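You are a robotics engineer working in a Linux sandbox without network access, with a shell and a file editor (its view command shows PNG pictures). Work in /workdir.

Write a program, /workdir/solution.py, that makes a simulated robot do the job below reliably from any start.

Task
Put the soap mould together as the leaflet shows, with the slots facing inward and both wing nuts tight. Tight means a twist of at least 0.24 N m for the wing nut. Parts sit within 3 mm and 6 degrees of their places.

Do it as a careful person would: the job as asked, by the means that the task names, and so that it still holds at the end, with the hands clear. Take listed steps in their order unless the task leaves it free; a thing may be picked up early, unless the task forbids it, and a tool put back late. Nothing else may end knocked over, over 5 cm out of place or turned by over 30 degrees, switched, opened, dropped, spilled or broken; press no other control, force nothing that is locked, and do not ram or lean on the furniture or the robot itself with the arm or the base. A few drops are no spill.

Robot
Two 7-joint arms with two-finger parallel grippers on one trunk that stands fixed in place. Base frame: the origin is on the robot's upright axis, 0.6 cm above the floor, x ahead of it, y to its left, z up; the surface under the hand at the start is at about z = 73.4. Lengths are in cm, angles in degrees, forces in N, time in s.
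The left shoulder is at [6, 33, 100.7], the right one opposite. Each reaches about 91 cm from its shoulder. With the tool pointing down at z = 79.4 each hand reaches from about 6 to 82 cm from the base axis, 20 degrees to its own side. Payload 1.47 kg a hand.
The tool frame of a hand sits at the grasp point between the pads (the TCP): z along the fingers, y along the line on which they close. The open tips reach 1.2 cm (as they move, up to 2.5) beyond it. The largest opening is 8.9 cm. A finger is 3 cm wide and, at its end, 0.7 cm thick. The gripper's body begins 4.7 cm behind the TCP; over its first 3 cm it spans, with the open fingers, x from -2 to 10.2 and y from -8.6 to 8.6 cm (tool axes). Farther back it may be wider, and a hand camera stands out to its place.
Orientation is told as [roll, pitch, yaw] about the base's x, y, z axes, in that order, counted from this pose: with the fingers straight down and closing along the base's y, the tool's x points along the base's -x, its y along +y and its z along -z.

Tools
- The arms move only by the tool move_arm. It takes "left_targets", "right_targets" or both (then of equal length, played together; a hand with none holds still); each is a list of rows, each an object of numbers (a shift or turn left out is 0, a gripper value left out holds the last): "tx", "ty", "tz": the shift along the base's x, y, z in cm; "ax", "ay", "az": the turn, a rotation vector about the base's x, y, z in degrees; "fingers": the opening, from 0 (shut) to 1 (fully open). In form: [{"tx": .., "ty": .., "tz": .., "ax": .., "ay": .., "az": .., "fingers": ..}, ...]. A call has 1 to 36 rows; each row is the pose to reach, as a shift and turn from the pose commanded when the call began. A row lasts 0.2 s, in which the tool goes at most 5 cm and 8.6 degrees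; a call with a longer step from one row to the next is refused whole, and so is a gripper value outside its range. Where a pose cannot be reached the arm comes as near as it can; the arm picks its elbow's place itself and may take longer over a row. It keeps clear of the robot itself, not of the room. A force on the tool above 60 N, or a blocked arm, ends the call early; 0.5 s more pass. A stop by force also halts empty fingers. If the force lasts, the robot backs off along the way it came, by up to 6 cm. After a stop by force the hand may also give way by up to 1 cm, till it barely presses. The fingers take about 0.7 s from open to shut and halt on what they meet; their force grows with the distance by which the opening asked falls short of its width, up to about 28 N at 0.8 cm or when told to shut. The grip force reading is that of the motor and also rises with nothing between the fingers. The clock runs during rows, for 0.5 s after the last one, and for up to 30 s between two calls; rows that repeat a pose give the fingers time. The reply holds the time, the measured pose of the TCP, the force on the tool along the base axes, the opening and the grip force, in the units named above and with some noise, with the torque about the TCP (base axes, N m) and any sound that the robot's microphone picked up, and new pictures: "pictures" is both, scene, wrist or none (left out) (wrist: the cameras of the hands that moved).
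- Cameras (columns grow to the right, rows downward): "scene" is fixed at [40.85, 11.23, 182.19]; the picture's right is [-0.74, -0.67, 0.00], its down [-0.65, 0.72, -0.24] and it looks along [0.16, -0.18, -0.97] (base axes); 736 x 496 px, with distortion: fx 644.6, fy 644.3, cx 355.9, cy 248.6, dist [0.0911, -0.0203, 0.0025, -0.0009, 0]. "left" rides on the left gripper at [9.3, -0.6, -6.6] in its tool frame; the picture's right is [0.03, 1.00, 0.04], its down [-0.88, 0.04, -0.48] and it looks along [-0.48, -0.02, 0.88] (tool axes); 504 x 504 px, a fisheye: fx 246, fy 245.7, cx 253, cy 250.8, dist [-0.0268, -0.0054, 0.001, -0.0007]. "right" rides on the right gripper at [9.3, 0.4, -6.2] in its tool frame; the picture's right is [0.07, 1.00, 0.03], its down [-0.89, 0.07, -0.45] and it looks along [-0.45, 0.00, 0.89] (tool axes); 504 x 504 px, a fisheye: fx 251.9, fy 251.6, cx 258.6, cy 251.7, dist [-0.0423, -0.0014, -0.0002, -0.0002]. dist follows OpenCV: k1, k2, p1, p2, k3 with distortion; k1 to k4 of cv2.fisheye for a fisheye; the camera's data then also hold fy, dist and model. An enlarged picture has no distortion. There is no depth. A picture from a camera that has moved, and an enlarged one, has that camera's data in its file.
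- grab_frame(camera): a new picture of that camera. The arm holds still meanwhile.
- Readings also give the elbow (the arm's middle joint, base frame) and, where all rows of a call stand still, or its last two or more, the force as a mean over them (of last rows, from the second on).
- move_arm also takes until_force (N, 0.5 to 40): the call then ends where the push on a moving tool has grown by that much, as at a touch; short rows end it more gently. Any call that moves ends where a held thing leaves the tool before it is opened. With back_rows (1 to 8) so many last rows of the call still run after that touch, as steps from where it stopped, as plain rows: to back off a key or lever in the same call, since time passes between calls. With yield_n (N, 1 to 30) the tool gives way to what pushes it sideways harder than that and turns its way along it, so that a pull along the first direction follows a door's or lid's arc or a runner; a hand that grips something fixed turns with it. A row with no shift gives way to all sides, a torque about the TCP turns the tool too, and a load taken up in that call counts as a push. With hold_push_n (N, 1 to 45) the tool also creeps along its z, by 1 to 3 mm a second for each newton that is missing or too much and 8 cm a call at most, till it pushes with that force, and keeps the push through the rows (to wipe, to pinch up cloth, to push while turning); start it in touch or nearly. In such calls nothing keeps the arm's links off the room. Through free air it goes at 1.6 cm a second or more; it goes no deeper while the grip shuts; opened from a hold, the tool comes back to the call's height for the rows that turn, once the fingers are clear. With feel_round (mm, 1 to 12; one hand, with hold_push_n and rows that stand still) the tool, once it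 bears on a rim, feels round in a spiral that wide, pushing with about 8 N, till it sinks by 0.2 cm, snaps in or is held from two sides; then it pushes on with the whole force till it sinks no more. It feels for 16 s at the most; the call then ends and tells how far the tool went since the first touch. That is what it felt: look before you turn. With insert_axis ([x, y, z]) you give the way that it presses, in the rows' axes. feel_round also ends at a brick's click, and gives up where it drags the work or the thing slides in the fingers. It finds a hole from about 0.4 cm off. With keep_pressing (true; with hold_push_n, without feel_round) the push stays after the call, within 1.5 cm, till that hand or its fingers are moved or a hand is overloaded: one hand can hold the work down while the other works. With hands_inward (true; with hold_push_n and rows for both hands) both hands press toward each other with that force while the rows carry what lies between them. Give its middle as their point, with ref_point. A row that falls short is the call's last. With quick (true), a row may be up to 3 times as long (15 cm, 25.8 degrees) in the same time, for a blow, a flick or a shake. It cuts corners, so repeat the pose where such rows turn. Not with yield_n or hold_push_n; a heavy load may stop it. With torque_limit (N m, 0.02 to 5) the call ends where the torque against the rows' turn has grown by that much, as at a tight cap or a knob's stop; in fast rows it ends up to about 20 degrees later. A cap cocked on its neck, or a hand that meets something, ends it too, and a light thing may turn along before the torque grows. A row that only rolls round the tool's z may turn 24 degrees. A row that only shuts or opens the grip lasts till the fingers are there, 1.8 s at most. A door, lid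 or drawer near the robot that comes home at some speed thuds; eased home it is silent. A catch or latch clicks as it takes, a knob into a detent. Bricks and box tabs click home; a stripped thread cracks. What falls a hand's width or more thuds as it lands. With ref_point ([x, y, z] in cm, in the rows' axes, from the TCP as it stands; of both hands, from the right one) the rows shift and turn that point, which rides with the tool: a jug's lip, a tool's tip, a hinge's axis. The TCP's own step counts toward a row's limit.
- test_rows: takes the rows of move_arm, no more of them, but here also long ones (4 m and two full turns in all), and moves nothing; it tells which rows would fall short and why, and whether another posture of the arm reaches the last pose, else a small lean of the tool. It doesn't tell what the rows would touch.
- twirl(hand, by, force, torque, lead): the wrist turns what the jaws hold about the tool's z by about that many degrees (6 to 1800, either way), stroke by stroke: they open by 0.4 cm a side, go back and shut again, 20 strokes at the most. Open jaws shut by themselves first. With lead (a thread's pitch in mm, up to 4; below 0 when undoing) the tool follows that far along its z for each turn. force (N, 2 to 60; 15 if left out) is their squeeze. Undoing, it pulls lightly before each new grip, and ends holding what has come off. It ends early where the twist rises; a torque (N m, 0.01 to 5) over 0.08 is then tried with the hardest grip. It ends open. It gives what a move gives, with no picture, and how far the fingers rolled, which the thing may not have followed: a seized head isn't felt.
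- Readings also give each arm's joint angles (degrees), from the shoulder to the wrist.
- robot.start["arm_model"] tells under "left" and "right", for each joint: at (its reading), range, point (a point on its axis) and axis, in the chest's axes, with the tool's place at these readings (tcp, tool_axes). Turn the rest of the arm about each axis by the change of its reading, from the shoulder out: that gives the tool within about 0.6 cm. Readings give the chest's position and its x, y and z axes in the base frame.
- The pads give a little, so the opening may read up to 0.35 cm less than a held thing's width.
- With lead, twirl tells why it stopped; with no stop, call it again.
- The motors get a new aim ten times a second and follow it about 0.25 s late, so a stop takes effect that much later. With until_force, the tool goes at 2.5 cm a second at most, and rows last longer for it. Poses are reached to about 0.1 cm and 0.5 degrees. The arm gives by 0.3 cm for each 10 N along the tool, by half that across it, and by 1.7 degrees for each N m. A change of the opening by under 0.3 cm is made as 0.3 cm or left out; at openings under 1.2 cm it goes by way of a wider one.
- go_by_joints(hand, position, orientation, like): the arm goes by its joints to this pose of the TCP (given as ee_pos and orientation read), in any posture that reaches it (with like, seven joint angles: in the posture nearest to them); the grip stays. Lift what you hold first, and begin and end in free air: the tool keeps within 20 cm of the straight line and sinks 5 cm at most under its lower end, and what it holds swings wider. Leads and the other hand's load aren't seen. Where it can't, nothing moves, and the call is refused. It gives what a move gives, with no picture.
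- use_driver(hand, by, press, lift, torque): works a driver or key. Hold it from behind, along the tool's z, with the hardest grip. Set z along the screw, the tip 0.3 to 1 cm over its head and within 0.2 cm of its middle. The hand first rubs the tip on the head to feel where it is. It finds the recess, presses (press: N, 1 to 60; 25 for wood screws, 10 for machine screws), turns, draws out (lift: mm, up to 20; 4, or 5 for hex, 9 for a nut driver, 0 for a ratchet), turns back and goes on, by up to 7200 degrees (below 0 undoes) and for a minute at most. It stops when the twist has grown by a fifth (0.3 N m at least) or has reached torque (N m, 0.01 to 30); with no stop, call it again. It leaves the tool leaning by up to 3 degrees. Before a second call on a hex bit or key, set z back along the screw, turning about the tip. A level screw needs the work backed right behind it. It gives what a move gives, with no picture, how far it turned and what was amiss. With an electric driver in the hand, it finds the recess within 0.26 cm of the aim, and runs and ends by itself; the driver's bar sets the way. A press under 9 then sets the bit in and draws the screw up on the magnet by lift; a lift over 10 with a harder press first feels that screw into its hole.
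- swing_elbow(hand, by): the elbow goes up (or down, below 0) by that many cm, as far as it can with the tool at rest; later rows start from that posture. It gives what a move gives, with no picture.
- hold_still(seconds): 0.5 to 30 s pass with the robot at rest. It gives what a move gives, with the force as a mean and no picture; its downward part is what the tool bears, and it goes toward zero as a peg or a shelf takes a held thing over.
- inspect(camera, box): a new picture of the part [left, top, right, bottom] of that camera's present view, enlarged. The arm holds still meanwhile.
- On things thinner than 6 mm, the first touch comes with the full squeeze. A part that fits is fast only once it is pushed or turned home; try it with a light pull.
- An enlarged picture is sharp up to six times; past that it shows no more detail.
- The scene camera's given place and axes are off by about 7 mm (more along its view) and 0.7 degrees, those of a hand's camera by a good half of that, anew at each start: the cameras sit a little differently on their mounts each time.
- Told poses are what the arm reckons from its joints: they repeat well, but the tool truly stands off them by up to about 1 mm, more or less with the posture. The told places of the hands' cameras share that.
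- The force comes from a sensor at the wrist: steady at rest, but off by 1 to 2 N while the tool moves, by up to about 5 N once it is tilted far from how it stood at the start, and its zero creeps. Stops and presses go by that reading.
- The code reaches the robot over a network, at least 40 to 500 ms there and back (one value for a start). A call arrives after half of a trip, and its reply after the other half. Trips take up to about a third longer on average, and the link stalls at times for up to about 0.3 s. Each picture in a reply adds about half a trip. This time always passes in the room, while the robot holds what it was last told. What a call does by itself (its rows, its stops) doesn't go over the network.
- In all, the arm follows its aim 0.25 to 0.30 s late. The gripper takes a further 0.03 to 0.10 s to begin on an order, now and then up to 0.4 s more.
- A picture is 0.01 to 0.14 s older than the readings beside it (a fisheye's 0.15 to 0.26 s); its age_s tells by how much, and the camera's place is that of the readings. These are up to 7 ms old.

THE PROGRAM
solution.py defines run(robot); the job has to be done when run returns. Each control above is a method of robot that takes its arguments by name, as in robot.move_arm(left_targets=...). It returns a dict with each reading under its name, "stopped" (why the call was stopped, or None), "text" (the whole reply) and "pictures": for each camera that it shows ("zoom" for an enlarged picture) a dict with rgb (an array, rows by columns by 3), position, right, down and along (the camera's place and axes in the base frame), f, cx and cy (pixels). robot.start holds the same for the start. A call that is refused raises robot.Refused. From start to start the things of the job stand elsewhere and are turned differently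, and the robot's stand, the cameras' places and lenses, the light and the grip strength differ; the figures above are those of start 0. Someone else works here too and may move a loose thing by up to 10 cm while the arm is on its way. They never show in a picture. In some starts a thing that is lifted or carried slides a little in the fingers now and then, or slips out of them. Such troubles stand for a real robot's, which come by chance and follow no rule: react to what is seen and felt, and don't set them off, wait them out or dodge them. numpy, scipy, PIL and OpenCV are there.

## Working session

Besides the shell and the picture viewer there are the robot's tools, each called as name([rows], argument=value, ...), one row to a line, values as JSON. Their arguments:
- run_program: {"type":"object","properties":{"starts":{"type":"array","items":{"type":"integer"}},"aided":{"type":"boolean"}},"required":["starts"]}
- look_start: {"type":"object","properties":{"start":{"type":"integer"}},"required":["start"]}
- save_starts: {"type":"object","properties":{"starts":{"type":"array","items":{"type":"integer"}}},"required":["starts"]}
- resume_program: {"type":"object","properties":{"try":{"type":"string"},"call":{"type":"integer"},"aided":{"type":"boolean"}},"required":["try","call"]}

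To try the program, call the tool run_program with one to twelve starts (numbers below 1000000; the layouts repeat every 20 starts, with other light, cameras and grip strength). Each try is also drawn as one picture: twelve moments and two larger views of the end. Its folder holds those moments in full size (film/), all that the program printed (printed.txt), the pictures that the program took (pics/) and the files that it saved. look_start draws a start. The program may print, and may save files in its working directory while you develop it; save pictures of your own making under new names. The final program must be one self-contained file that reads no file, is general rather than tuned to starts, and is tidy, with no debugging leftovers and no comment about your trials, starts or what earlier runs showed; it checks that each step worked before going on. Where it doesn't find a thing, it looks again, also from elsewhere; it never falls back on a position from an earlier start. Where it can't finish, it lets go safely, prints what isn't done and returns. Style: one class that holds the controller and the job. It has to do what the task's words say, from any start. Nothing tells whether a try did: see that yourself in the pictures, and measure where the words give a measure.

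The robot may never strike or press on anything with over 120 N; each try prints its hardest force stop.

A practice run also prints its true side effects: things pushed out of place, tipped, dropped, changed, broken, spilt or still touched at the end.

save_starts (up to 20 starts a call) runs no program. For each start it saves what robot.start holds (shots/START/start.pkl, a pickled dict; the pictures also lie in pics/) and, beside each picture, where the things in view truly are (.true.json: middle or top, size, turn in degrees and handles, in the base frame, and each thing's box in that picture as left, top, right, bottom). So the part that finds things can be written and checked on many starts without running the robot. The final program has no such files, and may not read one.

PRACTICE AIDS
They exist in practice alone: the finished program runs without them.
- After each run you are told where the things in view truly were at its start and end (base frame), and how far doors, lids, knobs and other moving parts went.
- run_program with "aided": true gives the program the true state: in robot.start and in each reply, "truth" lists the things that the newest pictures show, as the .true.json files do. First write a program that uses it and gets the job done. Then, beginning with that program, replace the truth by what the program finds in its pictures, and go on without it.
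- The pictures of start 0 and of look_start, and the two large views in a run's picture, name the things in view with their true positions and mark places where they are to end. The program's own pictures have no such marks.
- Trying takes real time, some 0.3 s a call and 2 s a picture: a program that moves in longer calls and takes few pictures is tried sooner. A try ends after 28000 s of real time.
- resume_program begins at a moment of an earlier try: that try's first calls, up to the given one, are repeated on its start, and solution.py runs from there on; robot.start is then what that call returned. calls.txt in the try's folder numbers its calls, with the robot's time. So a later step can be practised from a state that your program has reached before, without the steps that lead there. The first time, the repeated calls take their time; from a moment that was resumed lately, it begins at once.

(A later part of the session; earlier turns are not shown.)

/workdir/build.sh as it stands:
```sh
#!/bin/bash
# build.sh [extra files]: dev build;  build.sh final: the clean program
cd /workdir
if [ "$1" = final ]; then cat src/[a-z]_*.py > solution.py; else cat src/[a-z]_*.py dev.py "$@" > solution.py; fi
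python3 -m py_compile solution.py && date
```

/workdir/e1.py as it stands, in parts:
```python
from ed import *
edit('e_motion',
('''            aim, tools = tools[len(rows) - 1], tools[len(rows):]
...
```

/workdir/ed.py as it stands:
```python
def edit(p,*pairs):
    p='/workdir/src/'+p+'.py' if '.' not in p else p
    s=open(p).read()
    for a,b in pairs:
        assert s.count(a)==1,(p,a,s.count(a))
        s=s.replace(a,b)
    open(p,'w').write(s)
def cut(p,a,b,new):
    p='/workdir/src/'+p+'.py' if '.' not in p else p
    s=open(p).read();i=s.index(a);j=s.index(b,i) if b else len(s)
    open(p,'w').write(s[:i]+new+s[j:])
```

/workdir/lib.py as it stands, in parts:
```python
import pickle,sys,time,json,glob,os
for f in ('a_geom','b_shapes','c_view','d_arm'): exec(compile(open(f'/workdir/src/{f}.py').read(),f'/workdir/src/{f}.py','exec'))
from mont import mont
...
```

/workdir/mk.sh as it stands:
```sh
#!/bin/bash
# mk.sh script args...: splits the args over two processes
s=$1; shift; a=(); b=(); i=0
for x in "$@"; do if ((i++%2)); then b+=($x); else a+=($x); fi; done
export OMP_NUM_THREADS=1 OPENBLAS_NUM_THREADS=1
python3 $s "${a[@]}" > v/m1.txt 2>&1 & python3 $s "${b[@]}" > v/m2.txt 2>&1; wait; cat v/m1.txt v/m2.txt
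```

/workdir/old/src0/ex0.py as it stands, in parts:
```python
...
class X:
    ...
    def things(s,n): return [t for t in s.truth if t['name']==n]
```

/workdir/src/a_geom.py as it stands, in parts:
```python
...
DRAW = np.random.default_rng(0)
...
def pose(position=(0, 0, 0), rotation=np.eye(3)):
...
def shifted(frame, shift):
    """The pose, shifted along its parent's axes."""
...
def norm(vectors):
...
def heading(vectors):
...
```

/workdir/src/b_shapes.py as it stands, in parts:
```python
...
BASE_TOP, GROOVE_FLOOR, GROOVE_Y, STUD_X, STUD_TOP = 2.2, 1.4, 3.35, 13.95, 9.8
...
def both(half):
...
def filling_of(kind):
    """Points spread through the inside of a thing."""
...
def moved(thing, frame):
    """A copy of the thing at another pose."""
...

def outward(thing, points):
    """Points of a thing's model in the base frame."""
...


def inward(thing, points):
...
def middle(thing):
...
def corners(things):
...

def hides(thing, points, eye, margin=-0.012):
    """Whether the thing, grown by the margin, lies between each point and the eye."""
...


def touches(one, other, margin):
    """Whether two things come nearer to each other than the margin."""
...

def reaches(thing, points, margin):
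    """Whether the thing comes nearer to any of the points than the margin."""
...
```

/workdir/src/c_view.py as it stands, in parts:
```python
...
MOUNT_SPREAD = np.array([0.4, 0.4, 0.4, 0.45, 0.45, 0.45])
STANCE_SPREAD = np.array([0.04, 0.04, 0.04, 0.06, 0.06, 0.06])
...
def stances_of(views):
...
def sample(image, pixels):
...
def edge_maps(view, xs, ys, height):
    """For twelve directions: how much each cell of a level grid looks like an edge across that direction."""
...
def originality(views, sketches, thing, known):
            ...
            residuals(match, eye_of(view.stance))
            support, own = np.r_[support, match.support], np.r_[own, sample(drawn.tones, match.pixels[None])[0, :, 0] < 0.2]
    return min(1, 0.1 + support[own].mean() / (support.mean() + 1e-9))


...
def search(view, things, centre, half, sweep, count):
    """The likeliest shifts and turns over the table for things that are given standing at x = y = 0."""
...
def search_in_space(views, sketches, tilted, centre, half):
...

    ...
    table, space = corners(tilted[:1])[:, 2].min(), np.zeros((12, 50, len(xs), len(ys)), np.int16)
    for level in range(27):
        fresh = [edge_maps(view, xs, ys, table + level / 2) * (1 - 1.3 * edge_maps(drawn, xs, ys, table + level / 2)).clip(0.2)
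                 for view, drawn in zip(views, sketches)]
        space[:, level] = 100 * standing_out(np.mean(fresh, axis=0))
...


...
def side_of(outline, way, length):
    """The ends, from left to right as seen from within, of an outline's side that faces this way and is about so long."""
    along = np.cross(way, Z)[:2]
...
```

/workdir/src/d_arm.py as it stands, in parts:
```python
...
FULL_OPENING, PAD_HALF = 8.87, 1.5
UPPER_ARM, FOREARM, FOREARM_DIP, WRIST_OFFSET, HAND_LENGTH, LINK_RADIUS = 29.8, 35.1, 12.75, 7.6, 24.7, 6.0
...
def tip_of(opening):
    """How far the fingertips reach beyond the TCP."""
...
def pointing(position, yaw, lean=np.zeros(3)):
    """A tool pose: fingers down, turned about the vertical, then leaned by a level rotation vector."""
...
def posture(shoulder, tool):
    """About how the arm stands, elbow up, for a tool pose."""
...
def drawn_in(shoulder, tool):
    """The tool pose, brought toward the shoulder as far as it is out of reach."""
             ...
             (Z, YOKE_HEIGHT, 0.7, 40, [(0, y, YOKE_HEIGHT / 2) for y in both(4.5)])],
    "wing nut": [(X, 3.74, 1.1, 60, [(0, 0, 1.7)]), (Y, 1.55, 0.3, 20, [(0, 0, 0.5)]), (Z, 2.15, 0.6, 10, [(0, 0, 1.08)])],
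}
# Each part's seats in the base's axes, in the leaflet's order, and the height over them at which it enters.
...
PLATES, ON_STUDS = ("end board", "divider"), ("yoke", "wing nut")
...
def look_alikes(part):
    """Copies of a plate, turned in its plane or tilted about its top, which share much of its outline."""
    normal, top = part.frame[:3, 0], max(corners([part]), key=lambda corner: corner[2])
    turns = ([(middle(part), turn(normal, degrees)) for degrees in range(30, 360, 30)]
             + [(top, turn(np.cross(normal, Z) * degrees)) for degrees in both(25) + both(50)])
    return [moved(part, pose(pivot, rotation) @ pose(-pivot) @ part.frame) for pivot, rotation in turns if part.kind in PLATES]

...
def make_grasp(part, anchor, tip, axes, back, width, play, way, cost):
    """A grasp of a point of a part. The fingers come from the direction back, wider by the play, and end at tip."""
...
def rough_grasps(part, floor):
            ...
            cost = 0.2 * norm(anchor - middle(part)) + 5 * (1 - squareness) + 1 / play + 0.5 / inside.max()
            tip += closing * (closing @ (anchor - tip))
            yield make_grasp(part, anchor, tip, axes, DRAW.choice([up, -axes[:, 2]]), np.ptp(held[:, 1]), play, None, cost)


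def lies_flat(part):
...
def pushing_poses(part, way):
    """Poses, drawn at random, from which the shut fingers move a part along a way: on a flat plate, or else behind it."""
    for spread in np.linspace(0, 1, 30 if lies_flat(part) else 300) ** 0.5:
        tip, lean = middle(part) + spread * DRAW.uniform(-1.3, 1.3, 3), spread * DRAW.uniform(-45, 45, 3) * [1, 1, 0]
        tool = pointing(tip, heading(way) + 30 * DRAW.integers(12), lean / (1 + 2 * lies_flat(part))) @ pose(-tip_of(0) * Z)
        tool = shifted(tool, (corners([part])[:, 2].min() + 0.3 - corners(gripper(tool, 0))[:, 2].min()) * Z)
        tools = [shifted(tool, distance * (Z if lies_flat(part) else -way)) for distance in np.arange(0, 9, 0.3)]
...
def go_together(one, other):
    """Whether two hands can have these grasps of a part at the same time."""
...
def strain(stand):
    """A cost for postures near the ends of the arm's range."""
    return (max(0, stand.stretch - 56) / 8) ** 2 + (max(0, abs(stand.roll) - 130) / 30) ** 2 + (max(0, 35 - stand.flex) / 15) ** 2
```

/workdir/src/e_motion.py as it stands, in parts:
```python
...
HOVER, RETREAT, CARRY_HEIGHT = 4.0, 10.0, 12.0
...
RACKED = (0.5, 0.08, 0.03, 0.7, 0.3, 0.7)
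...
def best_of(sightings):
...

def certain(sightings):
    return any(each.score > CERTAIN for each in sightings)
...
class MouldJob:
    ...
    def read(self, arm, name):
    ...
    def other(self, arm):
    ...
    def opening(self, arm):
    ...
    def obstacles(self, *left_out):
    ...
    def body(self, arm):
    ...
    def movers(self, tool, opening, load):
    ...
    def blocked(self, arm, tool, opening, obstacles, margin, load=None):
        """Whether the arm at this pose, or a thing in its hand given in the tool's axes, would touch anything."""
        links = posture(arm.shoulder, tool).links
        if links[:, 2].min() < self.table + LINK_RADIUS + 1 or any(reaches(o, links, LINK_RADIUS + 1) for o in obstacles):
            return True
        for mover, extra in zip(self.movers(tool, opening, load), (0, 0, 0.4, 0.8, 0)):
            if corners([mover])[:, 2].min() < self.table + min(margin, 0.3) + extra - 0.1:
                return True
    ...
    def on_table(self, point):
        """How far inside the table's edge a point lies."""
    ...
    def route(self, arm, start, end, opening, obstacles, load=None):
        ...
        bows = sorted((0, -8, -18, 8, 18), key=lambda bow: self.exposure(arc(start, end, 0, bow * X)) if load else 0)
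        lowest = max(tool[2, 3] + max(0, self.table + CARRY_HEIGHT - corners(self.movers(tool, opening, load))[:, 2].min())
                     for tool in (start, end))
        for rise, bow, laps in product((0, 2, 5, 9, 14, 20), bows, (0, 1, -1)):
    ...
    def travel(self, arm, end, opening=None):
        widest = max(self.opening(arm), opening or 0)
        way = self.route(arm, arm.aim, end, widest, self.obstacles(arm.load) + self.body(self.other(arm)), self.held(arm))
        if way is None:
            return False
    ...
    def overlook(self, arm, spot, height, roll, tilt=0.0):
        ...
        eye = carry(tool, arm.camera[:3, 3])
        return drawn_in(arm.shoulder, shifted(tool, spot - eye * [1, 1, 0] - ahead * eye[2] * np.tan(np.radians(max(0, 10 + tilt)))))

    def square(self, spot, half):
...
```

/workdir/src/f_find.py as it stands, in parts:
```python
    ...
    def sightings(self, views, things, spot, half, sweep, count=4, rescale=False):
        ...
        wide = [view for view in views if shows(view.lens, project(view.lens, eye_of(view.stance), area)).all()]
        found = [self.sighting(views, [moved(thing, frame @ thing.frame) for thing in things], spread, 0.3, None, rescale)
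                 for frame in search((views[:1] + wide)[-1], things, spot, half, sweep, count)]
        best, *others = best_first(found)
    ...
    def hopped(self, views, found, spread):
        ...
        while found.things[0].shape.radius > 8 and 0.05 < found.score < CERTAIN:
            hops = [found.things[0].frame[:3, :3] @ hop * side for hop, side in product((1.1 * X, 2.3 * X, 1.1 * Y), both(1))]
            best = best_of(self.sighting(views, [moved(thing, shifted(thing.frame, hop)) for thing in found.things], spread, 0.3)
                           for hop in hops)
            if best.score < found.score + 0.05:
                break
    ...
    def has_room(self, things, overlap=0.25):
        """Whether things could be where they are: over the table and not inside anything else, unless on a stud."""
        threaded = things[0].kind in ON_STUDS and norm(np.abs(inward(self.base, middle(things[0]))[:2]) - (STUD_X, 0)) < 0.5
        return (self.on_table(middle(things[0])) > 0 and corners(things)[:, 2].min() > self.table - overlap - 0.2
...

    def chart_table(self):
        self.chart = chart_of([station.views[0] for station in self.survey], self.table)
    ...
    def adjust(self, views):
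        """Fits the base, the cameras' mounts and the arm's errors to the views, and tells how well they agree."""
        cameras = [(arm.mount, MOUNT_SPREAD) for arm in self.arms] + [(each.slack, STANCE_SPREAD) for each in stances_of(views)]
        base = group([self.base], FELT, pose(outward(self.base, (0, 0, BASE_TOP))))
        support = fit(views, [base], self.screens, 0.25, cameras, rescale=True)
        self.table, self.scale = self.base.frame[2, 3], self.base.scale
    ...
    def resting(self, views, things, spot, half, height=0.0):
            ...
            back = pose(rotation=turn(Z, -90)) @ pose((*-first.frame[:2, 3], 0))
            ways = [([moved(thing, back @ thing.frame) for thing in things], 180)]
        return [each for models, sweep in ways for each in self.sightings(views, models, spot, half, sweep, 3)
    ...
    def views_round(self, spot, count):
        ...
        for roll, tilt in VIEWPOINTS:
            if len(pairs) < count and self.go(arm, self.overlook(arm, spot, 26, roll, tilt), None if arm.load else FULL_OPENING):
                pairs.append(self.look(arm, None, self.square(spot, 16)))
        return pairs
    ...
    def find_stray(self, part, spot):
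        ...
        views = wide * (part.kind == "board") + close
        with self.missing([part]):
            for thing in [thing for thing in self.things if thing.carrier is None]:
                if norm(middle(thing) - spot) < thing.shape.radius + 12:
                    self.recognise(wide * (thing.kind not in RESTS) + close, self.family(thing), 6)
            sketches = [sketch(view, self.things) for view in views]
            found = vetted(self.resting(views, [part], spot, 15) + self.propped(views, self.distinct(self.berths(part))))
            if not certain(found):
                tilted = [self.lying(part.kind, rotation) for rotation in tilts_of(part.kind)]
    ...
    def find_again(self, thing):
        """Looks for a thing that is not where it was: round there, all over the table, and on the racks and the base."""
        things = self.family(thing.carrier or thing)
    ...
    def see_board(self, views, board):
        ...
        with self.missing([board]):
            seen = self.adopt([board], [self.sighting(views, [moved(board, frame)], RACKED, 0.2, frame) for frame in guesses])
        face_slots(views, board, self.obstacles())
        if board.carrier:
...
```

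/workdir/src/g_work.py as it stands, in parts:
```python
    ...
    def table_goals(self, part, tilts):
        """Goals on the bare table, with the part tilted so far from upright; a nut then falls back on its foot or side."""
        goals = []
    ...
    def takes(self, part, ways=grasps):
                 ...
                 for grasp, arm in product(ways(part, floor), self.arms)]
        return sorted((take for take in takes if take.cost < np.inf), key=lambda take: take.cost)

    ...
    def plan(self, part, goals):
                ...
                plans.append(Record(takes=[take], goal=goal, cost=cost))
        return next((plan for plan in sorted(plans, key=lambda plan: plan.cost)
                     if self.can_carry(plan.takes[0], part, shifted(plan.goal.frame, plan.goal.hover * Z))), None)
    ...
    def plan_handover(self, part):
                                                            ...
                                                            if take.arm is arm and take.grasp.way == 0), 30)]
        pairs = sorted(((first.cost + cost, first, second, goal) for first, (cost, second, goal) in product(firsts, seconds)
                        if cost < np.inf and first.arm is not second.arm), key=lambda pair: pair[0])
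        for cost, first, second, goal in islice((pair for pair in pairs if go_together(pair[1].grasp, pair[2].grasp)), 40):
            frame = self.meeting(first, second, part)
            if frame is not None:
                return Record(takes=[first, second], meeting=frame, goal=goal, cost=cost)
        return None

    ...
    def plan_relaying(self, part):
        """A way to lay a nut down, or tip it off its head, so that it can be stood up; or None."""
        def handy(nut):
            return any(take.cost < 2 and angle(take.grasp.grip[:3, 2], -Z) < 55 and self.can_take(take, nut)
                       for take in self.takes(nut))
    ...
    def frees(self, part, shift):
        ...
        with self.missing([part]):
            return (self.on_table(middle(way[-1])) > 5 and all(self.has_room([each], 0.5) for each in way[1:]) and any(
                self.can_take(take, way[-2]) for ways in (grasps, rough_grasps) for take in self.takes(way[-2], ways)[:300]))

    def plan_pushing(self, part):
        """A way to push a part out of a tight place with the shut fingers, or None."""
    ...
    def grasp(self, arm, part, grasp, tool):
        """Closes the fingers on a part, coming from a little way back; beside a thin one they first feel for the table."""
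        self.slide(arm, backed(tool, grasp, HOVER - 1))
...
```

```bash
cd /workdir && python3 - <<'E'
from ed import *
edit('c_view',
("""            support, own = np.r_[support, match.support], np.r_[own, sample(drawn.tones, match.pixels[None])[0, :, 0] < 0.2]
""","""            support = np.r_[support, match.support]
            own = np.r_[own, sample(drawn.tones, match.pixels[None])[0, :, 0] < 0.2]
"""),
("""    for level in range(27):
        fresh = [edge_maps(view, xs, ys, table + level / 2) * (1 - 1.3 * edge_maps(drawn, xs, ys, table + level / 2)).clip(0.2)
""","""    for level, height in enumerate(table + np.arange(27) / 2):
        fresh = [edge_maps(view, xs, ys, height) * (1 - 1.3 * edge_maps(drawn, xs, ys, height)).clip(0.2)
"""),
('"""The ends, from left to right as seen from within, of an outline\'s side that faces this way and is about so long."""',
 '"""The ends, left to right as seen from within, of an outline\'s side that faces this way and is about so long."""'))
edit('d_arm',
("""(Y, 1.55, 0.3, 20, [(0, 0, 0.5)]), (Z, 2.15""","""(Y, 1.55, 0.3, 20, [(0, 0, 0.5)]),
                 (Z, 2.15"""),
("""    normal, top = part.frame[:3, 0], max(""","""    if part.kind not in PLATES:
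        return []
    normal, top = part.frame[:3, 0], max("""),
(" for pivot, rotation in turns if part.kind in PLATES]"," for pivot, rotation in turns]"),
("""            tip += closing * (closing @ (anchor - tip))
            yield make_grasp(part, anchor, tip, axes, DRAW.choice([up, -axes[:, 2]]), np.ptp(held[:, 1]), play, None, cost)
""","""            tip, back = tip + closing * (closing @ (anchor - tip)), DRAW.choice([up, -axes[:, 2]])
            yield make_grasp(part, anchor, tip, axes, back, np.ptp(held[:, 1]), play, None, cost)
"""),
('"""Poses, drawn at random, from which the shut fingers move a part along a way: on a flat plate, or else behind it."""',
 '"""Random poses from which the shut fingers move a part along a way: on a flat plate, or else behind it."""'),
("""        tool = pointing(tip, heading(way) + 30 * DRAW.integers(12), lean / (1 + 2 * lies_flat(part))) @ pose(-tip_of(0) * Z)
""","""        yaw = heading(way) + 30 * DRAW.integers(12)
        tool = pointing(tip, yaw, lean / 3 if lies_flat(part) else lean) @ pose(-tip_of(0) * Z)
"""),
("""    return (max(0, stand.stretch - 56) / 8) ** 2 + (max(0, abs(stand.roll) - 130) / 30) ** 2 + (max(0, 35 - stand.flex) / 15) ** 2
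""","""    excesses = (stand.stretch - 56) / 8, (abs(stand.roll) - 130) / 30, (35 - stand.flex) / 15
    return sum(max(0, excess) ** 2 for excess in excesses)
"""))
edit('e_motion',
("""        links = posture(arm.shoulder, tool).links
        if links[:, 2].min() < self.table + LINK_RADIUS + 1 or any(reaches(o, links, LINK_RADIUS + 1) for o in obstacles):
""","""        links, radius = posture(arm.shoulder, tool).links, LINK_RADIUS + 1
        if links[:, 2].min() < self.table + radius or any(reaches(other, links, radius) for other in obstacles):
"""),
("""        lowest = max(tool[2, 3] + max(0, self.table + CARRY_HEIGHT - corners(self.movers(tool, opening, load))[:, 2].min())
""","""        lowest = max(tool[2, 3] + max(0, self.table + CARRY_HEIGHT - bottom(self.movers(tool, opening, load)))
"""),
("corners([mover])[:, 2].min()","bottom([mover])"),
("""        widest = max(self.opening(arm), opening or 0)
        way = self.route(arm, arm.aim, end, widest, self.obstacles(arm.load) + self.body(self.other(arm)), self.held(arm))
""","""        obstacles = self.obstacles(arm.load) + self.body(self.other(arm))
        way = self.route(arm, arm.aim, end, max(self.opening(arm), opening or 0), obstacles, self.held(arm))
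"""),
("""        return drawn_in(arm.shoulder, shifted(tool, spot - eye * [1, 1, 0] - ahead * eye[2] * np.tan(np.radians(max(0, 10 + tilt)))))
""","""        setback = ahead * eye[2] * np.tan(np.radians(max(0, 10 + tilt)))
        return drawn_in(arm.shoulder, shifted(tool, spot - eye * [1, 1, 0] - setback))
"""))
edit('b_shapes',("""def hides(thing""","""def bottom(things):
    return corners(things)[:, 2].min()


def hides(thing"""))
edit('f_find',
("""        found = [self.sighting(views, [moved(thing, frame @ thing.frame) for thing in things], spread, 0.3, None, rescale)
                 for frame in search(""","""        found = [self.sighting(views, displaced(things, step), spread, 0.3, None, rescale)
                 for step in search("""),
("""            hops = [found.things[0].frame[:3, :3] @ hop * side for hop, side in product((1.1 * X, 2.3 * X, 1.1 * Y), both(1))]
            best = best_of(self.sighting(views, [moved(thing, shifted(thing.frame, hop)) for thing in found.things], spread, 0.3)
                           for hop in hops)
""","""            axes = found.things[0].frame[:3, :3]
            best = best_of(self.sighting(views, displaced(found.things, pose(side * axes @ hop)), spread, 0.3)
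                           for hop, side in product((1.1 * X, 2.3 * X, 1.1 * Y), both(1)))
"""),
("ways = [([moved(thing, back @ thing.frame) for thing in things], 180)]","ways = [(displaced(things, back), 180)]"),
("""        cameras = [(arm.mount, MOUNT_SPREAD) for arm in self.arms] + [(each.slack, STANCE_SPREAD) for each in stances_of(views)]
""","""        cameras = [(arm.mount, MOUNT_SPREAD) for arm in self.arms]
        cameras += [(stance.slack, STANCE_SPREAD) for stance in stances_of(views)]
"""),
("""            if len(pairs) < count and self.go(arm, self.overlook(arm, spot, 26, roll, tilt), None if arm.load else FULL_OPENING):
""","""            tool = self.overlook(arm, spot, 26, roll, tilt)
            if len(pairs) < count and self.go(arm, tool, None if arm.load else FULL_OPENING):
"""),
("""            found = vetted(self.resting(views, [part], spot, 15) + self.propped(views, self.distinct(self.berths(part))))
""","""            berths = self.distinct(self.berths(part))
            found = vetted(self.resting(views, [part], spot, 15) + self.propped(views, berths))
"""),
('"""Looks for a thing that is not where it was: round there, all over the table, and on the racks and the base."""',
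 '"""Looks for a thing that is not where it was: round there, all over the table, and on the racks and base."""'),
("""            seen = self.adopt([board], [self.sighting(views, [moved(board, frame)], RACKED, 0.2, frame) for frame in guesses])
""","""            found = [self.sighting(views, [moved(board, frame)], RACKED, 0.2, frame) for frame in guesses]
        seen = self.adopt([board], found)
"""))
cut('f_find','        threaded = things[0].kind in ON_STUDS','    def chart_table','''        centre = middle(things[0])
        threaded = things[0].kind in ON_STUDS and norm(np.abs(inward(self.base, centre)[:2]) - (STUD_X, 0)) < 0.5
        others = self.obstacles(self.base) if threaded else self.obstacles()
        return (self.on_table(centre) > 0 and bottom(things) > self.table - overlap - 0.2
                and not any(clash(thing, other, overlap) for thing, other in product(things, others)))

''')
edit('b_shapes',("""def outward(thing, points):""",'''def displaced(things, step):
    """Copies of things after a step in the base frame."""
    return [moved(thing, step @ thing.frame) for thing in things]


def outward(thing, points):'''),
("""def reaches(thing, points, margin):""",'''def clash(thing, other, overlap):
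    """Whether a thing sinks deeper than this into another, or takes the place of its twin."""
    return (touches(thing, other, -overlap) or reaches(other, outward(thing, filling_of(thing.kind)), 0.05 - overlap)
            or (thing.kind == other.kind and norm(middle(thing) - middle(other)) < 1))


def reaches(thing, points, margin):'''))
edit('g_work',
('"""Goals on the bare table, with the part tilted so far from upright; a nut then falls back on its foot or side."""',
 '"""Goals on the bare table, with the part tilted so far from upright; a nut then tips onto its foot or side."""'),
('"""Closes the fingers on a part, coming from a little way back; beside a thin one they first feel for the table."""',
 '"""Closes the fingers on a part from a little way back; beside a thin one they first feel for the table."""'),
("""        pairs = sorted(((first.cost + cost, first, second, goal) for first, (cost, second, goal) in product(firsts, seconds)
                        if cost < np.inf and first.arm is not second.arm), key=lambda pair: pair[0])
        for cost, first, second, goal in islice((pair for pair in pairs if go_together(pair[1].grasp, pair[2].grasp)), 40):
            frame = self.meeting(first, second, part)
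            if frame is not None:
                return Record(takes=[first, second], meeting=frame, goal=goal, cost=cost)
""","""        plans = cheapest_first(Record(takes=[first, second], goal=goal, cost=first.cost + cost)
                               for first, (cost, second, goal) in product(firsts, seconds)
                               if first.arm is not second.arm)
        for plan in islice((plan for plan in plans if go_together(*(take.grasp for take in plan.takes))), 40):
            plan.meeting = self.meeting(*plan.takes, part)
            if plan.meeting is not None:
                return plan
"""),
("        return sorted((take for take in takes if take.cost < np.inf), key=lambda take: take.cost)","        return cheapest_first(takes)"),
("sorted(plans, key=lambda plan: plan.cost)","cheapest_first(plans)"),
("""        with self.missing([part]):
            plans = (self.plan(part, [goal for goal in self.table_goals(part, both(tilt)) if handy(moved(part, goal.rest))])
                     for tilt in (90, 130, 150) if part.kind == "wing nut")
""","""        with self.missing([part]):
            plans = (self.plan(part, list(filter(handy, self.table_goals(part, both(tilt)))))
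                     for tilt in (90, 130, 150) if part.kind == "wing nut")
"""),
("""        def handy(nut):
            return""","""        def handy(goal):
            nut = moved(part, goal.rest)
            return"""),
("""            return (self.on_table(middle(way[-1])) > 5 and all(self.has_room([each], 0.5) for each in way[1:]) and any(
                self.can_take(take, way[-2]) for ways in (grasps, rough_grasps) for take in self.takes(way[-2], ways)[:300]))
""","""            return (self.on_table(middle(way[-1])) > 5 and all(self.has_room([each], 0.5) for each in way[1:])
                    and any(self.can_take(take, way[-2])
                            for ways in (grasps, rough_grasps) for take in self.takes(way[-2], ways)[:300]))
"""))
edit('e_motion',('''def certain(''','''def cheapest_first(options):
    return sorted((each for each in options if each.cost < np.inf), key=lambda each: each.cost)


def certain('''))
import re,glob
for f in glob.glob('src/*.py'):
    s=open(f).read()
    if 'b_shapes' not in f:
        t=re.sub(r'corners\(((?:[^()]|\((?:[^()]|\([^()]*\))*\))*)\)\[:, 2\]\.min\(\)',r'bottom(\1)',s)
        open(f,'w').write(t)
E
grep -n "bottom(" src/*.py | cut -c1-170; awk 'length>120 {print FILENAME":"FNR": "$0}' src/*.py; OMP_NUM_THREADS=1 timeout 550 ./mk.sh mock.py 2 14 2>&1 | tail -8 | cut -c1-300; ./build.sh
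```

```text
src/b_shapes.py:191:def bottom(things):
src/c_view.py:293:    table, space = bottom(tilted[:1]), np.zeros((12, 50, len(xs), len(ys)), np.int16)
src/d_arm.py:229:        tool = shifted(tool, (bottom([part]) + 0.3 - bottom(gripper(tool, 0))) * Z)
src/e_motion.py:169:            if bottom([mover]) < self.table + min(margin, 0.3) + extra - 0.1:
src/e_motion.py:188:        lowest = max(tool[2, 3] + max(0, self.table + CARRY_HEIGHT - bottom(self.movers(tool, opening, load)))
src/f_find.py:49:        return (self.on_table(centre) > 0 and bottom(things) > self.table - overlap - 0.2
src/g_work.py:62:        lowest = bottom([part])
src/g_work.py:303:                height = arm.aim[2, 3] - bottom([arm.load] + self.body(arm))
The mould is put together and both wing nuts are tight.
2 14 1 bL0 bL0 eL0 eL0 dL0 dL0 dL0 yR0 yR20~L40 wL40>40 wL0 wR40>40 wL0 cpu 7 calls 267 near 99 
The mould is put together and both wing nuts are tight.
14 14 1 bL10 bL20 eL0 eL0 dL0 dL0 dL0 yR0 yR20 wR20>60 wR0 wR''''27! wL40>40 wL0 cpu 13 calls 257 near 99 
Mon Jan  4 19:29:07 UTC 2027
```

run_program(starts=[111,112,113,115,116,117,118,119,131,132,133,135])

```text
start 111: the program ran to its end; ended at 1229 s after 646 calls; force stops 0; side effects: none; picture: runs/033_start111/film.png
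truly, at the start (base frame, cm): mould base middle [34.2, -8.4, 79.4], turned -91.0 degrees; slotted board middle [54.5, -6.8, 78.3], turned -116.0 degrees; end board middle [54.0, 29.7, 77.7], turned 95.0 degrees; wooden yoke middle [35.2, -34.9, 75.9], turned -126.0 degrees; slotted board middle [59.3, -9.2, 78.3], turned -116.0 degrees; end board middle [55.3, 14.3, 77.7], turned 95.0 degrees; wooden yoke middle [48.5, -39.9, 75.9], turned -13.0 degrees; white divider middle [54.3, 25.8, 78.6], turned 95.0 degrees; white divider middle [54.6, 22.0, 78.6], turned 94.0 degrees; white divider middle [55.0, 18.1, 78.6], turned 95.0 degrees; wing nut middle [34.0, -43.2, 75.5], turned -11.0 degrees; wing nut middle [57.4, -34.9, 75.5], turned 126.0 degrees; board rack middle [56.9, -8.0, 75.9], turned -116.0 degrees; divider rack middle [54.6, 22.0, 75.9], turned -85.0 degrees; leaflet middle [77.9, -8.8, 87.0], turned -91.0 degrees
truly, at the end (base frame, cm): mould base middle [34.3, -8.3, 79.4], turned -91.0 degrees; slotted board middle [31.0, -8.2, 78.8], turned -91.0 degrees; end board middle [34.1, -19.9, 79.2], turned 89.0 degrees; wooden yoke middle [34.1, -21.8, 81.6], turned -91.0 degrees; slotted board middle [37.5, -8.4, 78.8], turned 89.0 degrees; end board middle [34.5, 3.2, 79.2], turned 89.0 degrees; wooden yoke middle [34.5, 5.1, 81.6], turned -91.0 degrees; white divider middle [34.3, -8.3, 80.1], turned 89.0 degrees; white divider middle [34.2, -13.9, 80.1], turned 89.0 degrees; white divider middle [34.4, -2.7, 80.1], turned 88.0 degrees; wing nut middle [34.0, -21.8, 83.8], turned 71.0 degrees; wing nut middle [34.5, 5.2, 83.8], turned -83.0 degrees; divider rack middle [54.7, 22.0, 75.9], turned -85.0 degrees
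The mould is put together and both wing nuts are tight.

start 112: the program ran to its end; ended at 1424 s after 752 calls; force stops 0; side effects: none; picture: runs/033_start112/film.png
truly, at the start (base frame, cm): mould base middle [36.0, -4.5, 78.2], turned 86.0 degrees; slotted board middle [47.5, -4.9, 77.1], turned -91.0 degrees; end board middle [50.3, 31.3, 76.5], turned 72.0 degrees; wooden yoke middle [56.4, -41.7, 74.7], turned -139.0 degrees; slotted board middle [52.9, -4.9, 77.1], turned -91.0 degrees; end board middle [45.6, 16.8, 76.5], turned 72.0 degrees; wooden yoke middle [54.1, -28.2, 74.7], turned 17.0 degrees; white divider middle [49.1, 27.7, 77.4], turned 72.0 degrees; white divider middle [48.0, 24.1, 77.4], turned -109.0 degrees; white divider middle [46.8, 20.4, 77.4], turned 72.0 degrees; wing nut middle [39.2, -26.8, 74.3], turned 117.0 degrees; wing nut middle [46.3, -43.3, 74.3], turned -136.0 degrees; board rack middle [50.2, -4.9, 74.7], turned -91.0 degrees; divider rack middle [48.0, 24.1, 74.7], turned -108.0 degrees
truly, at the end (base frame, cm): mould base middle [36.0, -4.5, 78.2], turned 86.0 degrees; slotted board middle [32.8, -4.3, 77.6], turned -94.0 degrees; end board middle [36.8, 6.9, 78.0], turned 86.0 degrees; wooden yoke middle [35.0, -17.7, 80.4], turned -95.0 degrees; slotted board middle [39.1, -4.7, 77.6], turned 85.0 degrees; end board middle [35.1, -15.8, 78.0], turned 86.0 degrees; wooden yoke middle [37.0, 8.8, 80.4], turned 86.0 degrees; white divider middle [35.5, -10.0, 78.9], turned 85.0 degrees; white divider middle [36.4, 1.0, 78.9], turned 85.0 degrees; white divider middle [35.9, -4.5, 78.9], turned 86.0 degrees; wing nut middle [37.0, 8.8, 82.6], turned -95.0 degrees; wing nut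 middle [34.9, -17.7, 82.6], turned -113.0 degrees; divider rack middle [47.9, 24.0, 74.7], turned -108.0 degrees
divider: it slipped out of the fingers
wing nut: it slipped out of the fingers
The mould is put together and both wing nuts are tight.

start 113: the program ran to its end; ended at 1384 s after 695 calls; force stops 0; side effects: none; picture: runs/033_start113/film.png
truly, at the start (base frame, cm): mould base middle [46.6, 9.0, 78.3], turned -100.0 degrees; slotted board middle [63.9, 10.4, 77.2], turned -92.0 degrees; end board middle [67.8, 46.8, 76.5], turned 73.0 degrees; wooden yoke middle [85.0, -8.6, 74.6], turned 55.0 degrees; slotted board middle [69.4, 10.2, 77.2], turned -92.0 degrees; end board middle [63.1, 31.5, 76.5], turned 73.0 degrees; wooden yoke middle [54.6, -31.0, 74.6], turned -76.0 degrees; white divider middle [66.6, 42.9, 77.4], turned 73.0 degrees; white divider middle [65.5, 39.1, 77.4], turned 73.0 degrees; white divider middle [64.3, 35.3, 77.4], turned 73.0 degrees; wing nut middle [51.8, -19.8, 74.2], turned 116.0 degrees; wing nut middle [76.9, -4.9, 74.2], turned -43.0 degrees
truly, at the end (base frame, cm): mould base middle [46.6, 9.0, 78.3], turned -101.0 degrees; slotted board middle [43.3, 9.6, 77.7], turned -100.0 degrees; end board middle [48.7, 20.8, 78.1], turned 79.0 degrees; wooden yoke middle [49.2, 22.7, 80.6], turned 80.0 degrees; slotted board middle [49.9, 8.4, 77.7], turned 79.0 degrees; end board middle [44.5, -2.8, 78.1], turned 79.0 degrees; wooden yoke middle [44.1, -4.7, 80.6], turned -101.0 degrees; white divider middle [47.7, 14.7, 79.0], turned 79.0 degrees; white divider middle [45.6, 3.3, 79.0], turned 79.0 degrees; white divider middle [46.7, 9.0, 79.0], turned 79.0 degrees; wing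 nut middle [44.1, -4.7, 82.9], turned -170.0 degrees; wing nut middle [49.2, 22.7, 82.9], turned 121.0 degrees; divider rack middle [65.5, 39.2, 74.6], turned -107.0 degrees
The mould is put together and both wing nuts are tight.

start 115: the program ran to its end; ended at 1501 s after 630 calls; force stops 0; side effects: none; picture: runs/033_start115/film.png
truly, at the start (base frame, cm): mould base middle [57.6, -7.6, 78.3], turned -103.0 degrees; slotted board middle [70.8, -6.5, 77.1], turned -92.0 degrees; end board middle [53.3, 33.0, 76.5], turned 87.0 degrees; wooden yoke middle [69.4, -28.6, 74.6], turned -166.0 degrees; slotted board middle [76.3, -6.7, 77.1], turned -92.0 degrees; end board middle [52.3, 17.3, 76.5], turned 87.0 degrees; wooden yoke middle [85.2, -31.3, 74.6], turned -31.0 degrees; white divider middle [53.0, 29.1, 77.4], turned 87.0 degrees; white divider middle [52.8, 25.2, 77.4], turned 87.0 degrees; white divider middle [52.6, 21.2, 77.4], turned 87.0 degrees; wing nut middle [59.0, -29.4, 74.2], turned 65.0 degrees; wing nut middle [39.7, -34.2, 74.2], turned -167.0 degrees; divider rack middle [52.8, 25.2, 74.6], turned -93.0 degrees
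truly, at the end (base frame, cm): mould base middle [57.8, -7.6, 78.3], turned -103.0 degrees; slotted board middle [54.6, -6.9, 77.6], turned -103.0 degrees; end board middle [55.2, -19.1, 78.1], turned -103.0 degrees; wooden yoke middle [54.8, -21.0, 80.5], turned -103.0 degrees; slotted board middle [61.1, -8.4, 77.6], turned 77.0 degrees; end board middle [60.4, 3.8, 78.1], turned 77.0 degrees; wooden yoke middle [60.9, 5.7, 80.5], turned -102.0 degrees; white divider middle [56.6, -13.2, 79.0], turned 77.0 degrees; white divider middle [57.9, -7.7, 79.0], turned 77.0 degrees; white divider middle [59.2, -2.1, 79.0], turned 77.0 degrees; wing nut middle [60.9, 5.7, 82.8], turned 38.0 degrees; wing nut middle [54.8, -21.0, 82.8], turned 100.0 degrees; divider rack middle [52.8, 25.2, 74.6], turned -93.0 degrees
The mould is put together and both wing nuts are tight.

start 116: the program ran to its end; ended at 1268 s after 643 calls; force stops 0; side effects: none; picture: runs/033_start116/film.png
truly, at the start (base frame, cm): mould base middle [40.2, -5.5, 79.2], turned -84.0 degrees; slotted board middle [51.6, -3.4, 78.1], turned -93.0 degrees; end board middle [60.0, 34.9, 77.4], turned 102.0 degrees; wooden yoke middle [55.9, -23.9, 75.6], turned -115.0 degrees; slotted board middle [57.0, -4.2, 78.1], turned -92.0 degrees; end board middle [63.1, 19.6, 77.4], turned 102.0 degrees; wooden yoke middle [42.6, -34.4, 75.6], turned 126.0 degrees; white divider middle [60.8, 31.1, 78.3], turned 102.0 degrees; white divider middle [61.6, 27.3, 78.3], turned 102.0 degrees; white divider middle [62.4, 23.4, 78.3], turned 102.0 degrees; wing nut middle [46.2, -25.4, 75.2], turned -171.0 degrees; wing nut middle [62.3, -14.0, 75.2], turned 55.0 degrees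; board rack middle [54.3, -4.1, 75.6], turned -92.0 degrees; divider rack middle [61.6, 27.3, 75.6], turned -78.0 degrees; leaflet middle [81.1, -3.6, 88.7], turned -89.0 degrees
truly, at the end (base frame, cm): mould base middle [40.3, -5.4, 79.2], turned -84.0 degrees; slotted board middle [37.0, -5.7, 78.5], turned -84.0 degrees; end board middle [39.2, 6.2, 79.0], turned 96.0 degrees; wooden yoke middle [39.0, 8.1, 81.4], turned -84.0 degrees; slotted board middle [43.6, -5.1, 78.5], turned 96.0 degrees; end board middle [41.5, -17.0, 79.0], turned 96.0 degrees; wooden yoke middle [41.7, -19.0, 81.4], turned 96.0 degrees; white divider middle [40.3, -5.4, 79.9], turned 96.0 degrees; white divider middle [40.9, -11.1, 79.9], turned 96.0 degrees; white divider middle [39.8, 0.2, 79.9], turned 96.0 degrees; wing nut middle [38.9, 8.2, 83.7], turned -115.0 degrees; wing nut middle [41.6, -19.0, 83.7], turned 109.0 degrees; divider rack middle [61.6, 27.3, 75.6], turned -78.0 degrees
yoke: it is not where it was
The mould is put together and both wing nuts are tight.

start 117: the program ran to its end; ended at 1367 s after 668 calls; force stops 0; side effects: none; picture: runs/033_start117/film.png
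truly, at the start (base frame, cm): mould base middle [44.7, -11.3, 78.7], turned -120.0 degrees; slotted board middle [57.9, -12.6, 77.6], turned -101.0 degrees; end board middle [72.0, 19.6, 76.9], turned 77.0 degrees; wooden yoke middle [38.5, -32.9, 75.1], turned -113.0 degrees; slotted board middle [63.3, -13.7, 77.6], turned -101.0 degrees; end board middle [68.4, 4.2, 76.9], turned 77.0 degrees; wooden yoke middle [34.1, -37.7, 75.1], turned -92.0 degrees; white divider middle [71.1, 15.7, 77.8], turned 77.0 degrees; white divider middle [70.2, 11.9, 77.8], turned 77.0 degrees; white divider middle [69.3, 8.1, 77.8], turned 77.0 degrees; wing nut middle [33.9, -45.2, 74.7], turned -154.0 degrees; wing nut middle [68.0, -26.0, 74.7], turned 107.0 degrees; board rack middle [60.6, -13.2, 75.1], turned -101.0 degrees; divider rack middle [70.2, 11.9, 75.1], turned -103.0 degrees
truly, at the end (base frame, cm): mould base middle [44.8, -11.4, 78.7], turned -120.0 degrees; slotted board middle [41.9, -9.7, 78.1], turned -120.0 degrees; end board middle [50.7, -1.2, 78.5], turned 60.0 degrees; wooden yoke middle [51.7, 0.5, 81.0], turned -120.0 degrees; slotted board middle [47.7, -13.0, 78.1], turned 60.0 degrees; end board middle [38.9, -21.5, 78.5], turned 60.0 degrees; wooden yoke middle [37.9, -23.3, 81.0], turned -120.0 degrees; white divider middle [47.7, -6.5, 79.4], turned 60.0 degrees; white divider middle [42.0, -16.4, 79.4], turned 60.0 degrees; white divider middle [44.8, -11.4, 79.4], turned 60.0 degrees; wing nut middle [37.9, -23.3, 83.2], turned -110.0 degrees; wing nut middle [51.7, 0.6, 83.2], turned -152.0 degrees
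The mould is put together and both wing nuts are tight.

start 118: the program ran to its end; ended at 1560 s after 699 calls; force stops 0; side effects: none; picture: runs/033_start118/film.png
truly, at the start (base frame, cm): mould base middle [49.4, 2.6, 77.8], turned 84.0 degrees; slotted board middle [64.0, 1.9, 76.7], turned -93.0 degrees; end board middle [63.0, 43.5, 76.1], turned 94.0 degrees; wooden yoke middle [60.9, -23.7, 74.3], turned -1.0 degrees; slotted board middle [69.3, 1.6, 76.7], turned -93.0 degrees; end board middle [64.1, 28.3, 76.1], turned 94.0 degrees; wooden yoke middle [66.8, -40.1, 74.3], turned -60.0 degrees; white divider middle [63.3, 39.7, 77.0], turned 94.0 degrees; white divider middle [63.6, 35.9, 77.0], turned 94.0 degrees; white divider middle [63.8, 32.1, 77.0], turned 94.0 degrees; wing nut middle [41.6, -24.2, 73.9], turned 38.0 degrees; wing nut middle [75.1, -20.6, 73.9], turned 135.0 degrees; divider rack middle [63.6, 35.9, 74.3], turned -86.0 degrees; board rack middle [66.6, 1.7, 74.3], turned -93.0 degrees
truly, at the end (base frame, cm): mould base middle [49.4, 2.4, 77.8], turned 83.0 degrees; slotted board middle [46.3, 2.7, 77.2], turned -97.0 degrees; end board middle [48.1, -9.0, 77.6], turned 83.0 degrees; wooden yoke middle [48.0, -10.9, 80.0], turned 83.0 degrees; slotted board middle [52.7, 1.9, 77.2], turned 83.0 degrees; end board middle [50.8, 13.7, 77.6], turned 83.0 degrees; wooden yoke middle [51.0, 15.5, 80.0], turned -96.0 degrees; white divider middle [49.4, 2.3, 78.5], turned 83.0 degrees; white divider middle [48.9, -3.2, 78.5], turned -97.0 degrees; white divider middle [50.1, 7.8, 78.5], turned 83.0 degrees; wing nut middle [47.9, -10.9, 82.2], turned 38.0 degrees; wing nut middle [51.0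, 15.6, 82.2], turned 148.0 degrees; divider rack middle [63.6, 35.9, 74.3], turned -86.0 degrees
divider: it slipped out of the fingers
The mould is put together and both wing nuts are tight.

start 119: the program ran to its end; ended at 1240 s after 639 calls; force stops 0; side effects: none; picture: runs/033_start119/film.png
truly, at the start (base frame, cm): mould base middle [58.4, 6.4, 79.1], turned -86.0 degrees; slotted board middle [70.8, 10.8, 77.9], turned -93.0 degrees; end board middle [68.0, 46.5, 77.3], turned 56.0 degrees; wooden yoke middle [61.8, -18.3, 75.4], turned 86.0 degrees; slotted board middle [76.2, 10.5, 77.9], turned -93.0 degrees; end board middle [59.3, 33.6, 77.3], turned 56.0 degrees; wooden yoke middle [69.4, -25.3, 75.4], turned 58.0 degrees; white divider middle [65.9, 43.3, 78.2], turned 56.0 degrees; white divider middle [63.7, 40.0, 78.2], turned 56.0 degrees; white divider middle [61.5, 36.8, 78.2], turned 56.0 degrees; wing nut middle [78.0, -11.9, 75.0], turned -25.0 degrees; wing nut middle [41.6, -30.4, 75.0], turned 27.0 degrees; divider rack middle [63.7, 40.0, 75.4], turned -124.0 degrees
truly, at the end (base frame, cm): mould base middle [58.6, 6.3, 79.1], turned -87.0 degrees; slotted board middle [55.4, 6.1, 78.4], turned -87.0 degrees; end board middle [59.3, -5.4, 78.9], turned 94.0 degrees; wooden yoke middle [59.5, -7.3, 81.3], turned 93.0 degrees; slotted board middle [61.9, 6.5, 78.4], turned 93.0 degrees; end board middle [57.9, 18.0, 78.9], turned 93.0 degrees; wooden yoke middle [57.9, 20.0, 81.3], turned 93.0 degrees; white divider middle [59.0, 0.7, 79.7], turned 93.0 degrees; white divider middle [58.3, 12.0, 79.7], turned 93.0 degrees; white divider middle [58.7, 6.3, 79.7], turned 93.0 degrees;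 wing nut middle [57.8, 20.0, 83.5], turned 154.0 degrees; wing nut middle [59.4, -7.4, 83.5], turned -175.0 degrees; divider rack middle [63.7, 40.0, 75.4], turned -124.0 degrees
The mould is put together and both wing nuts are tight.

start 131: the program ran to its end; ended at 1288 s after 708 calls; force stops 0; side effects: none; picture: runs/033_start131/film.png
truly, at the start (base frame, cm): mould base middle [34.2, -8.4, 79.4], turned -91.0 degrees; slotted board middle [54.5, -6.8, 78.3], turned -116.0 degrees; end board middle [54.0, 29.7, 77.7], turned 95.0 degrees; wooden yoke middle [35.2, -34.9, 75.9], turned -126.0 degrees; slotted board middle [59.3, -9.2, 78.3], turned -116.0 degrees; end board middle [55.3, 14.3, 77.7], turned 95.0 degrees; wooden yoke middle [48.5, -39.9, 75.9], turned -13.0 degrees; white divider middle [54.3, 25.8, 78.6], turned 95.0 degrees; white divider middle [54.6, 22.0, 78.6], turned 94.0 degrees; white divider middle [55.0, 18.1, 78.6], turned 95.0 degrees; wing nut middle [34.0, -43.2, 75.5], turned -11.0 degrees; wing nut middle [57.4, -34.9, 75.5], turned 126.0 degrees; board rack middle [56.9, -8.0, 75.9], turned -116.0 degrees; divider rack middle [54.6, 22.0, 75.9], turned -85.0 degrees; leaflet middle [77.9, -8.8, 87.0], turned -91.0 degrees
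truly, at the end (base frame, cm): mould base middle [34.3, -8.4, 79.4], turned -91.0 degrees; slotted board middle [31.1, -8.3, 78.8], turned -91.0 degrees; end board middle [34.1, -19.9, 79.2], turned 89.0 degrees; wooden yoke middle [34.2, -21.8, 81.6], turned -91.0 degrees; slotted board middle [37.6, -8.5, 78.8], turned 89.0 degrees; end board middle [34.5, 3.2, 79.2], turned 89.0 degrees; wooden yoke middle [34.7, 5.1, 81.6], turned 89.0 degrees; white divider middle [34.4, -8.4, 80.1], turned 88.0 degrees; white divider middle [34.3, -14.0, 80.1], turned 88.0 degrees; white divider middle [34.5, -2.8, 80.1], turned 88.0 degrees; wing nut middle [34.1, -21.9, 83.8], turned 109.0 degrees; wing nut middle [34.6, 5.1, 83.8], turned -77.0 degrees; divider rack middle [54.7, 22.0, 75.9], turned -85.0 degrees
divider: it slipped out of the fingers
yoke: it slipped out of the fingers
The mould is put together and both wing nuts are tight.

start 132: the program ran to its end; ended at 1396 s after 657 calls; force stops 1, the hardest at 60 N; side effects: none; picture: runs/033_start132/film.png
truly, at the start (base frame, cm): mould base middle [36.0, -4.5, 78.2], turned 86.0 degrees; slotted board middle [47.5, -4.9, 77.1], turned -91.0 degrees; end board middle [50.3, 31.3, 76.5], turned 72.0 degrees; wooden yoke middle [56.4, -41.7, 74.7], turned -139.0 degrees; slotted board middle [52.9, -4.9, 77.1], turned -91.0 degrees; end board middle [45.6, 16.8, 76.5], turned 72.0 degrees; wooden yoke middle [54.1, -28.2, 74.7], turned 17.0 degrees; white divider middle [49.1, 27.7, 77.4], turned 72.0 degrees; white divider middle [48.0, 24.1, 77.4], turned -108.0 degrees; white divider middle [46.8, 20.4, 77.4], turned 72.0 degrees; wing nut middle [39.2, -26.8, 74.3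], turned 117.0 degrees; wing nut middle [46.3, -43.3, 74.3], turned -136.0 degrees; board rack middle [50.2, -4.9, 74.7], turned -91.0 degrees; divider rack middle [48.0, 24.1, 74.7], turned -108.0 degrees; leaflet middle [77.0, 1.9, 87.4], turned -89.0 degrees
truly, at the end (base frame, cm): mould base middle [36.1, -4.3, 78.2], turned 85.0 degrees; slotted board middle [32.9, -4.1, 77.6], turned -95.0 degrees; end board middle [37.0, 6.9, 78.0], turned 85.0 degrees; wooden yoke middle [37.3, 8.8, 80.4], turned -94.0 degrees; slotted board middle [39.3, -4.6, 77.6], turned 85.0 degrees; end board middle [35.2, -15.6, 78.0], turned 85.0 degrees; wooden yoke middle [35.0, -17.5, 80.4], turned 83.0 degrees; white divider middle [36.6, 1.1, 78.9], turned 85.0 degrees; white divider middle [35.7, -9.8, 78.9], turned -95.0 degrees; white divider middle [36.1, -4.3, 78.9], turned 85.0 degrees; wing nut middle [37.2, 8.9, 82.6], turned 26.0 degrees; wing nut middle [35.0, -17.6, 82.6], turned -114.0 degrees; divider rack middle [48.0, 24.1, 74.7], turned -108.0 degrees
The mould is put together and both wing nuts are tight.

start 133: the program ran to its end; ended at 1290 s after 718 calls; force stops 0; side effects: none; picture: runs/033_start133/film.png
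truly, at the start (base frame, cm): mould base middle [46.6, 9.0, 78.3], turned -100.0 degrees; slotted board middle [63.9, 10.4, 77.2], turned -92.0 degrees; end board middle [67.8, 46.8, 76.5], turned 73.0 degrees; wooden yoke middle [85.0, -8.6, 74.6], turned 55.0 degrees; slotted board middle [69.4, 10.2, 77.2], turned -92.0 degrees; end board middle [63.1, 31.5, 76.5], turned 73.0 degrees; wooden yoke middle [54.6, -31.0, 74.6], turned -76.0 degrees; white divider middle [66.6, 42.9, 77.4], turned 73.0 degrees; white divider middle [65.5, 39.1, 77.4], turned 73.0 degrees; white divider middle [64.3, 35.3, 77.4], turned 73.0 degrees; wing nut middle [51.8, -19.8, 74.2], turned 116.0 degrees; wing nut middle [76.9, -4.9, 74.2], turned -43.0 degrees
truly, at the end (base frame, cm): mould base middle [46.8, 9.0, 78.3], turned -100.0 degrees; slotted board middle [43.5, 9.5, 77.7], turned -100.0 degrees; end board middle [48.9, 20.7, 78.1], turned 80.0 degrees; wooden yoke middle [49.3, 22.7, 80.6], turned 80.0 degrees; slotted board middle [50.1, 8.4, 77.7], turned 80.0 degrees; end board middle [44.6, -2.7, 78.1], turned 80.0 degrees; wooden yoke middle [44.3, -4.7, 80.6], turned -100.0 degrees; white divider middle [47.9, 14.6, 79.0], turned 80.0 degrees; white divider middle [45.8, 3.2, 79.0], turned 80.0 degrees; white divider middle [46.8, 9.0, 79.0], turned 80.0 degrees; wing nut middle [44.3, -4.8, 82.9], turned -169.0 degrees; wing nut middle [49.3, 22.7, 82.9], turned 8.0 degrees; divider rack middle [65.5, 39.1, 74.6], turned -107.0 degrees
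The mould is put together and both wing nuts are tight.

start 135: the program ran to its end; ended at 1249 s after 674 calls; force stops 0; side effects: none; picture: runs/033_start135/film.png
truly, at the start (base frame, cm): mould base middle [57.6, -7.6, 78.3], turned -103.0 degrees; slotted board middle [70.8, -6.5, 77.1], turned -92.0 degrees; end board middle [53.3, 33.0, 76.5], turned 87.0 degrees; wooden yoke middle [69.4, -28.6, 74.6], turned -166.0 degrees; slotted board middle [76.3, -6.7, 77.1], turned -92.0 degrees; end board middle [52.3, 17.3, 76.5], turned 87.0 degrees; wooden yoke middle [85.2, -31.3, 74.6], turned -31.0 degrees; white divider middle [53.0, 29.1, 77.4], turned 87.0 degrees; white divider middle [52.8, 25.2, 77.4], turned 87.0 degrees; white divider middle [52.6, 21.2, 77.4], turned 87.0 degrees; wing nut middle [59.0, -29.4, 74.2], turned 65.0 degrees; wing nut middle [39.7, -34.2, 74.2], turned -167.0 degrees; divider rack middle [52.8, 25.2, 74.6], turned -93.0 degrees; board rack middle [73.5, -6.6, 74.6], turned -92.0 degrees
truly, at the end (base frame, cm): mould base middle [57.7, -8.0, 78.3], turned -103.0 degrees; slotted board middle [54.5, -7.2, 77.6], turned -103.0 degrees; end board middle [55.0, -19.4, 78.1], turned -103.0 degrees; wooden yoke middle [54.6, -21.3, 80.5], turned -103.0 degrees; slotted board middle [61.0, -8.7, 77.6], turned 77.0 degrees; end board middle [60.4, 3.4, 78.1], turned 77.0 degrees; wooden yoke middle [60.8, 5.4, 80.5], turned -103.0 degrees; white divider middle [56.5, -13.6, 79.0], turned 77.0 degrees; white divider middle [57.8, -8.0, 79.0], turned 77.0 degrees; white divider middle [59.1, -2.4, 79.0], turned 77.0 degrees; wing nut middle [60.8, 5.4, 82.8], turned 34.0 degrees; wing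 nut middle [54.6, -21.3, 82.8], turned 99.0 degrees; divider rack middle [52.8, 25.2, 74.6], turned -93.0 degrees
The mould is put together and both wing nuts are tight.
```

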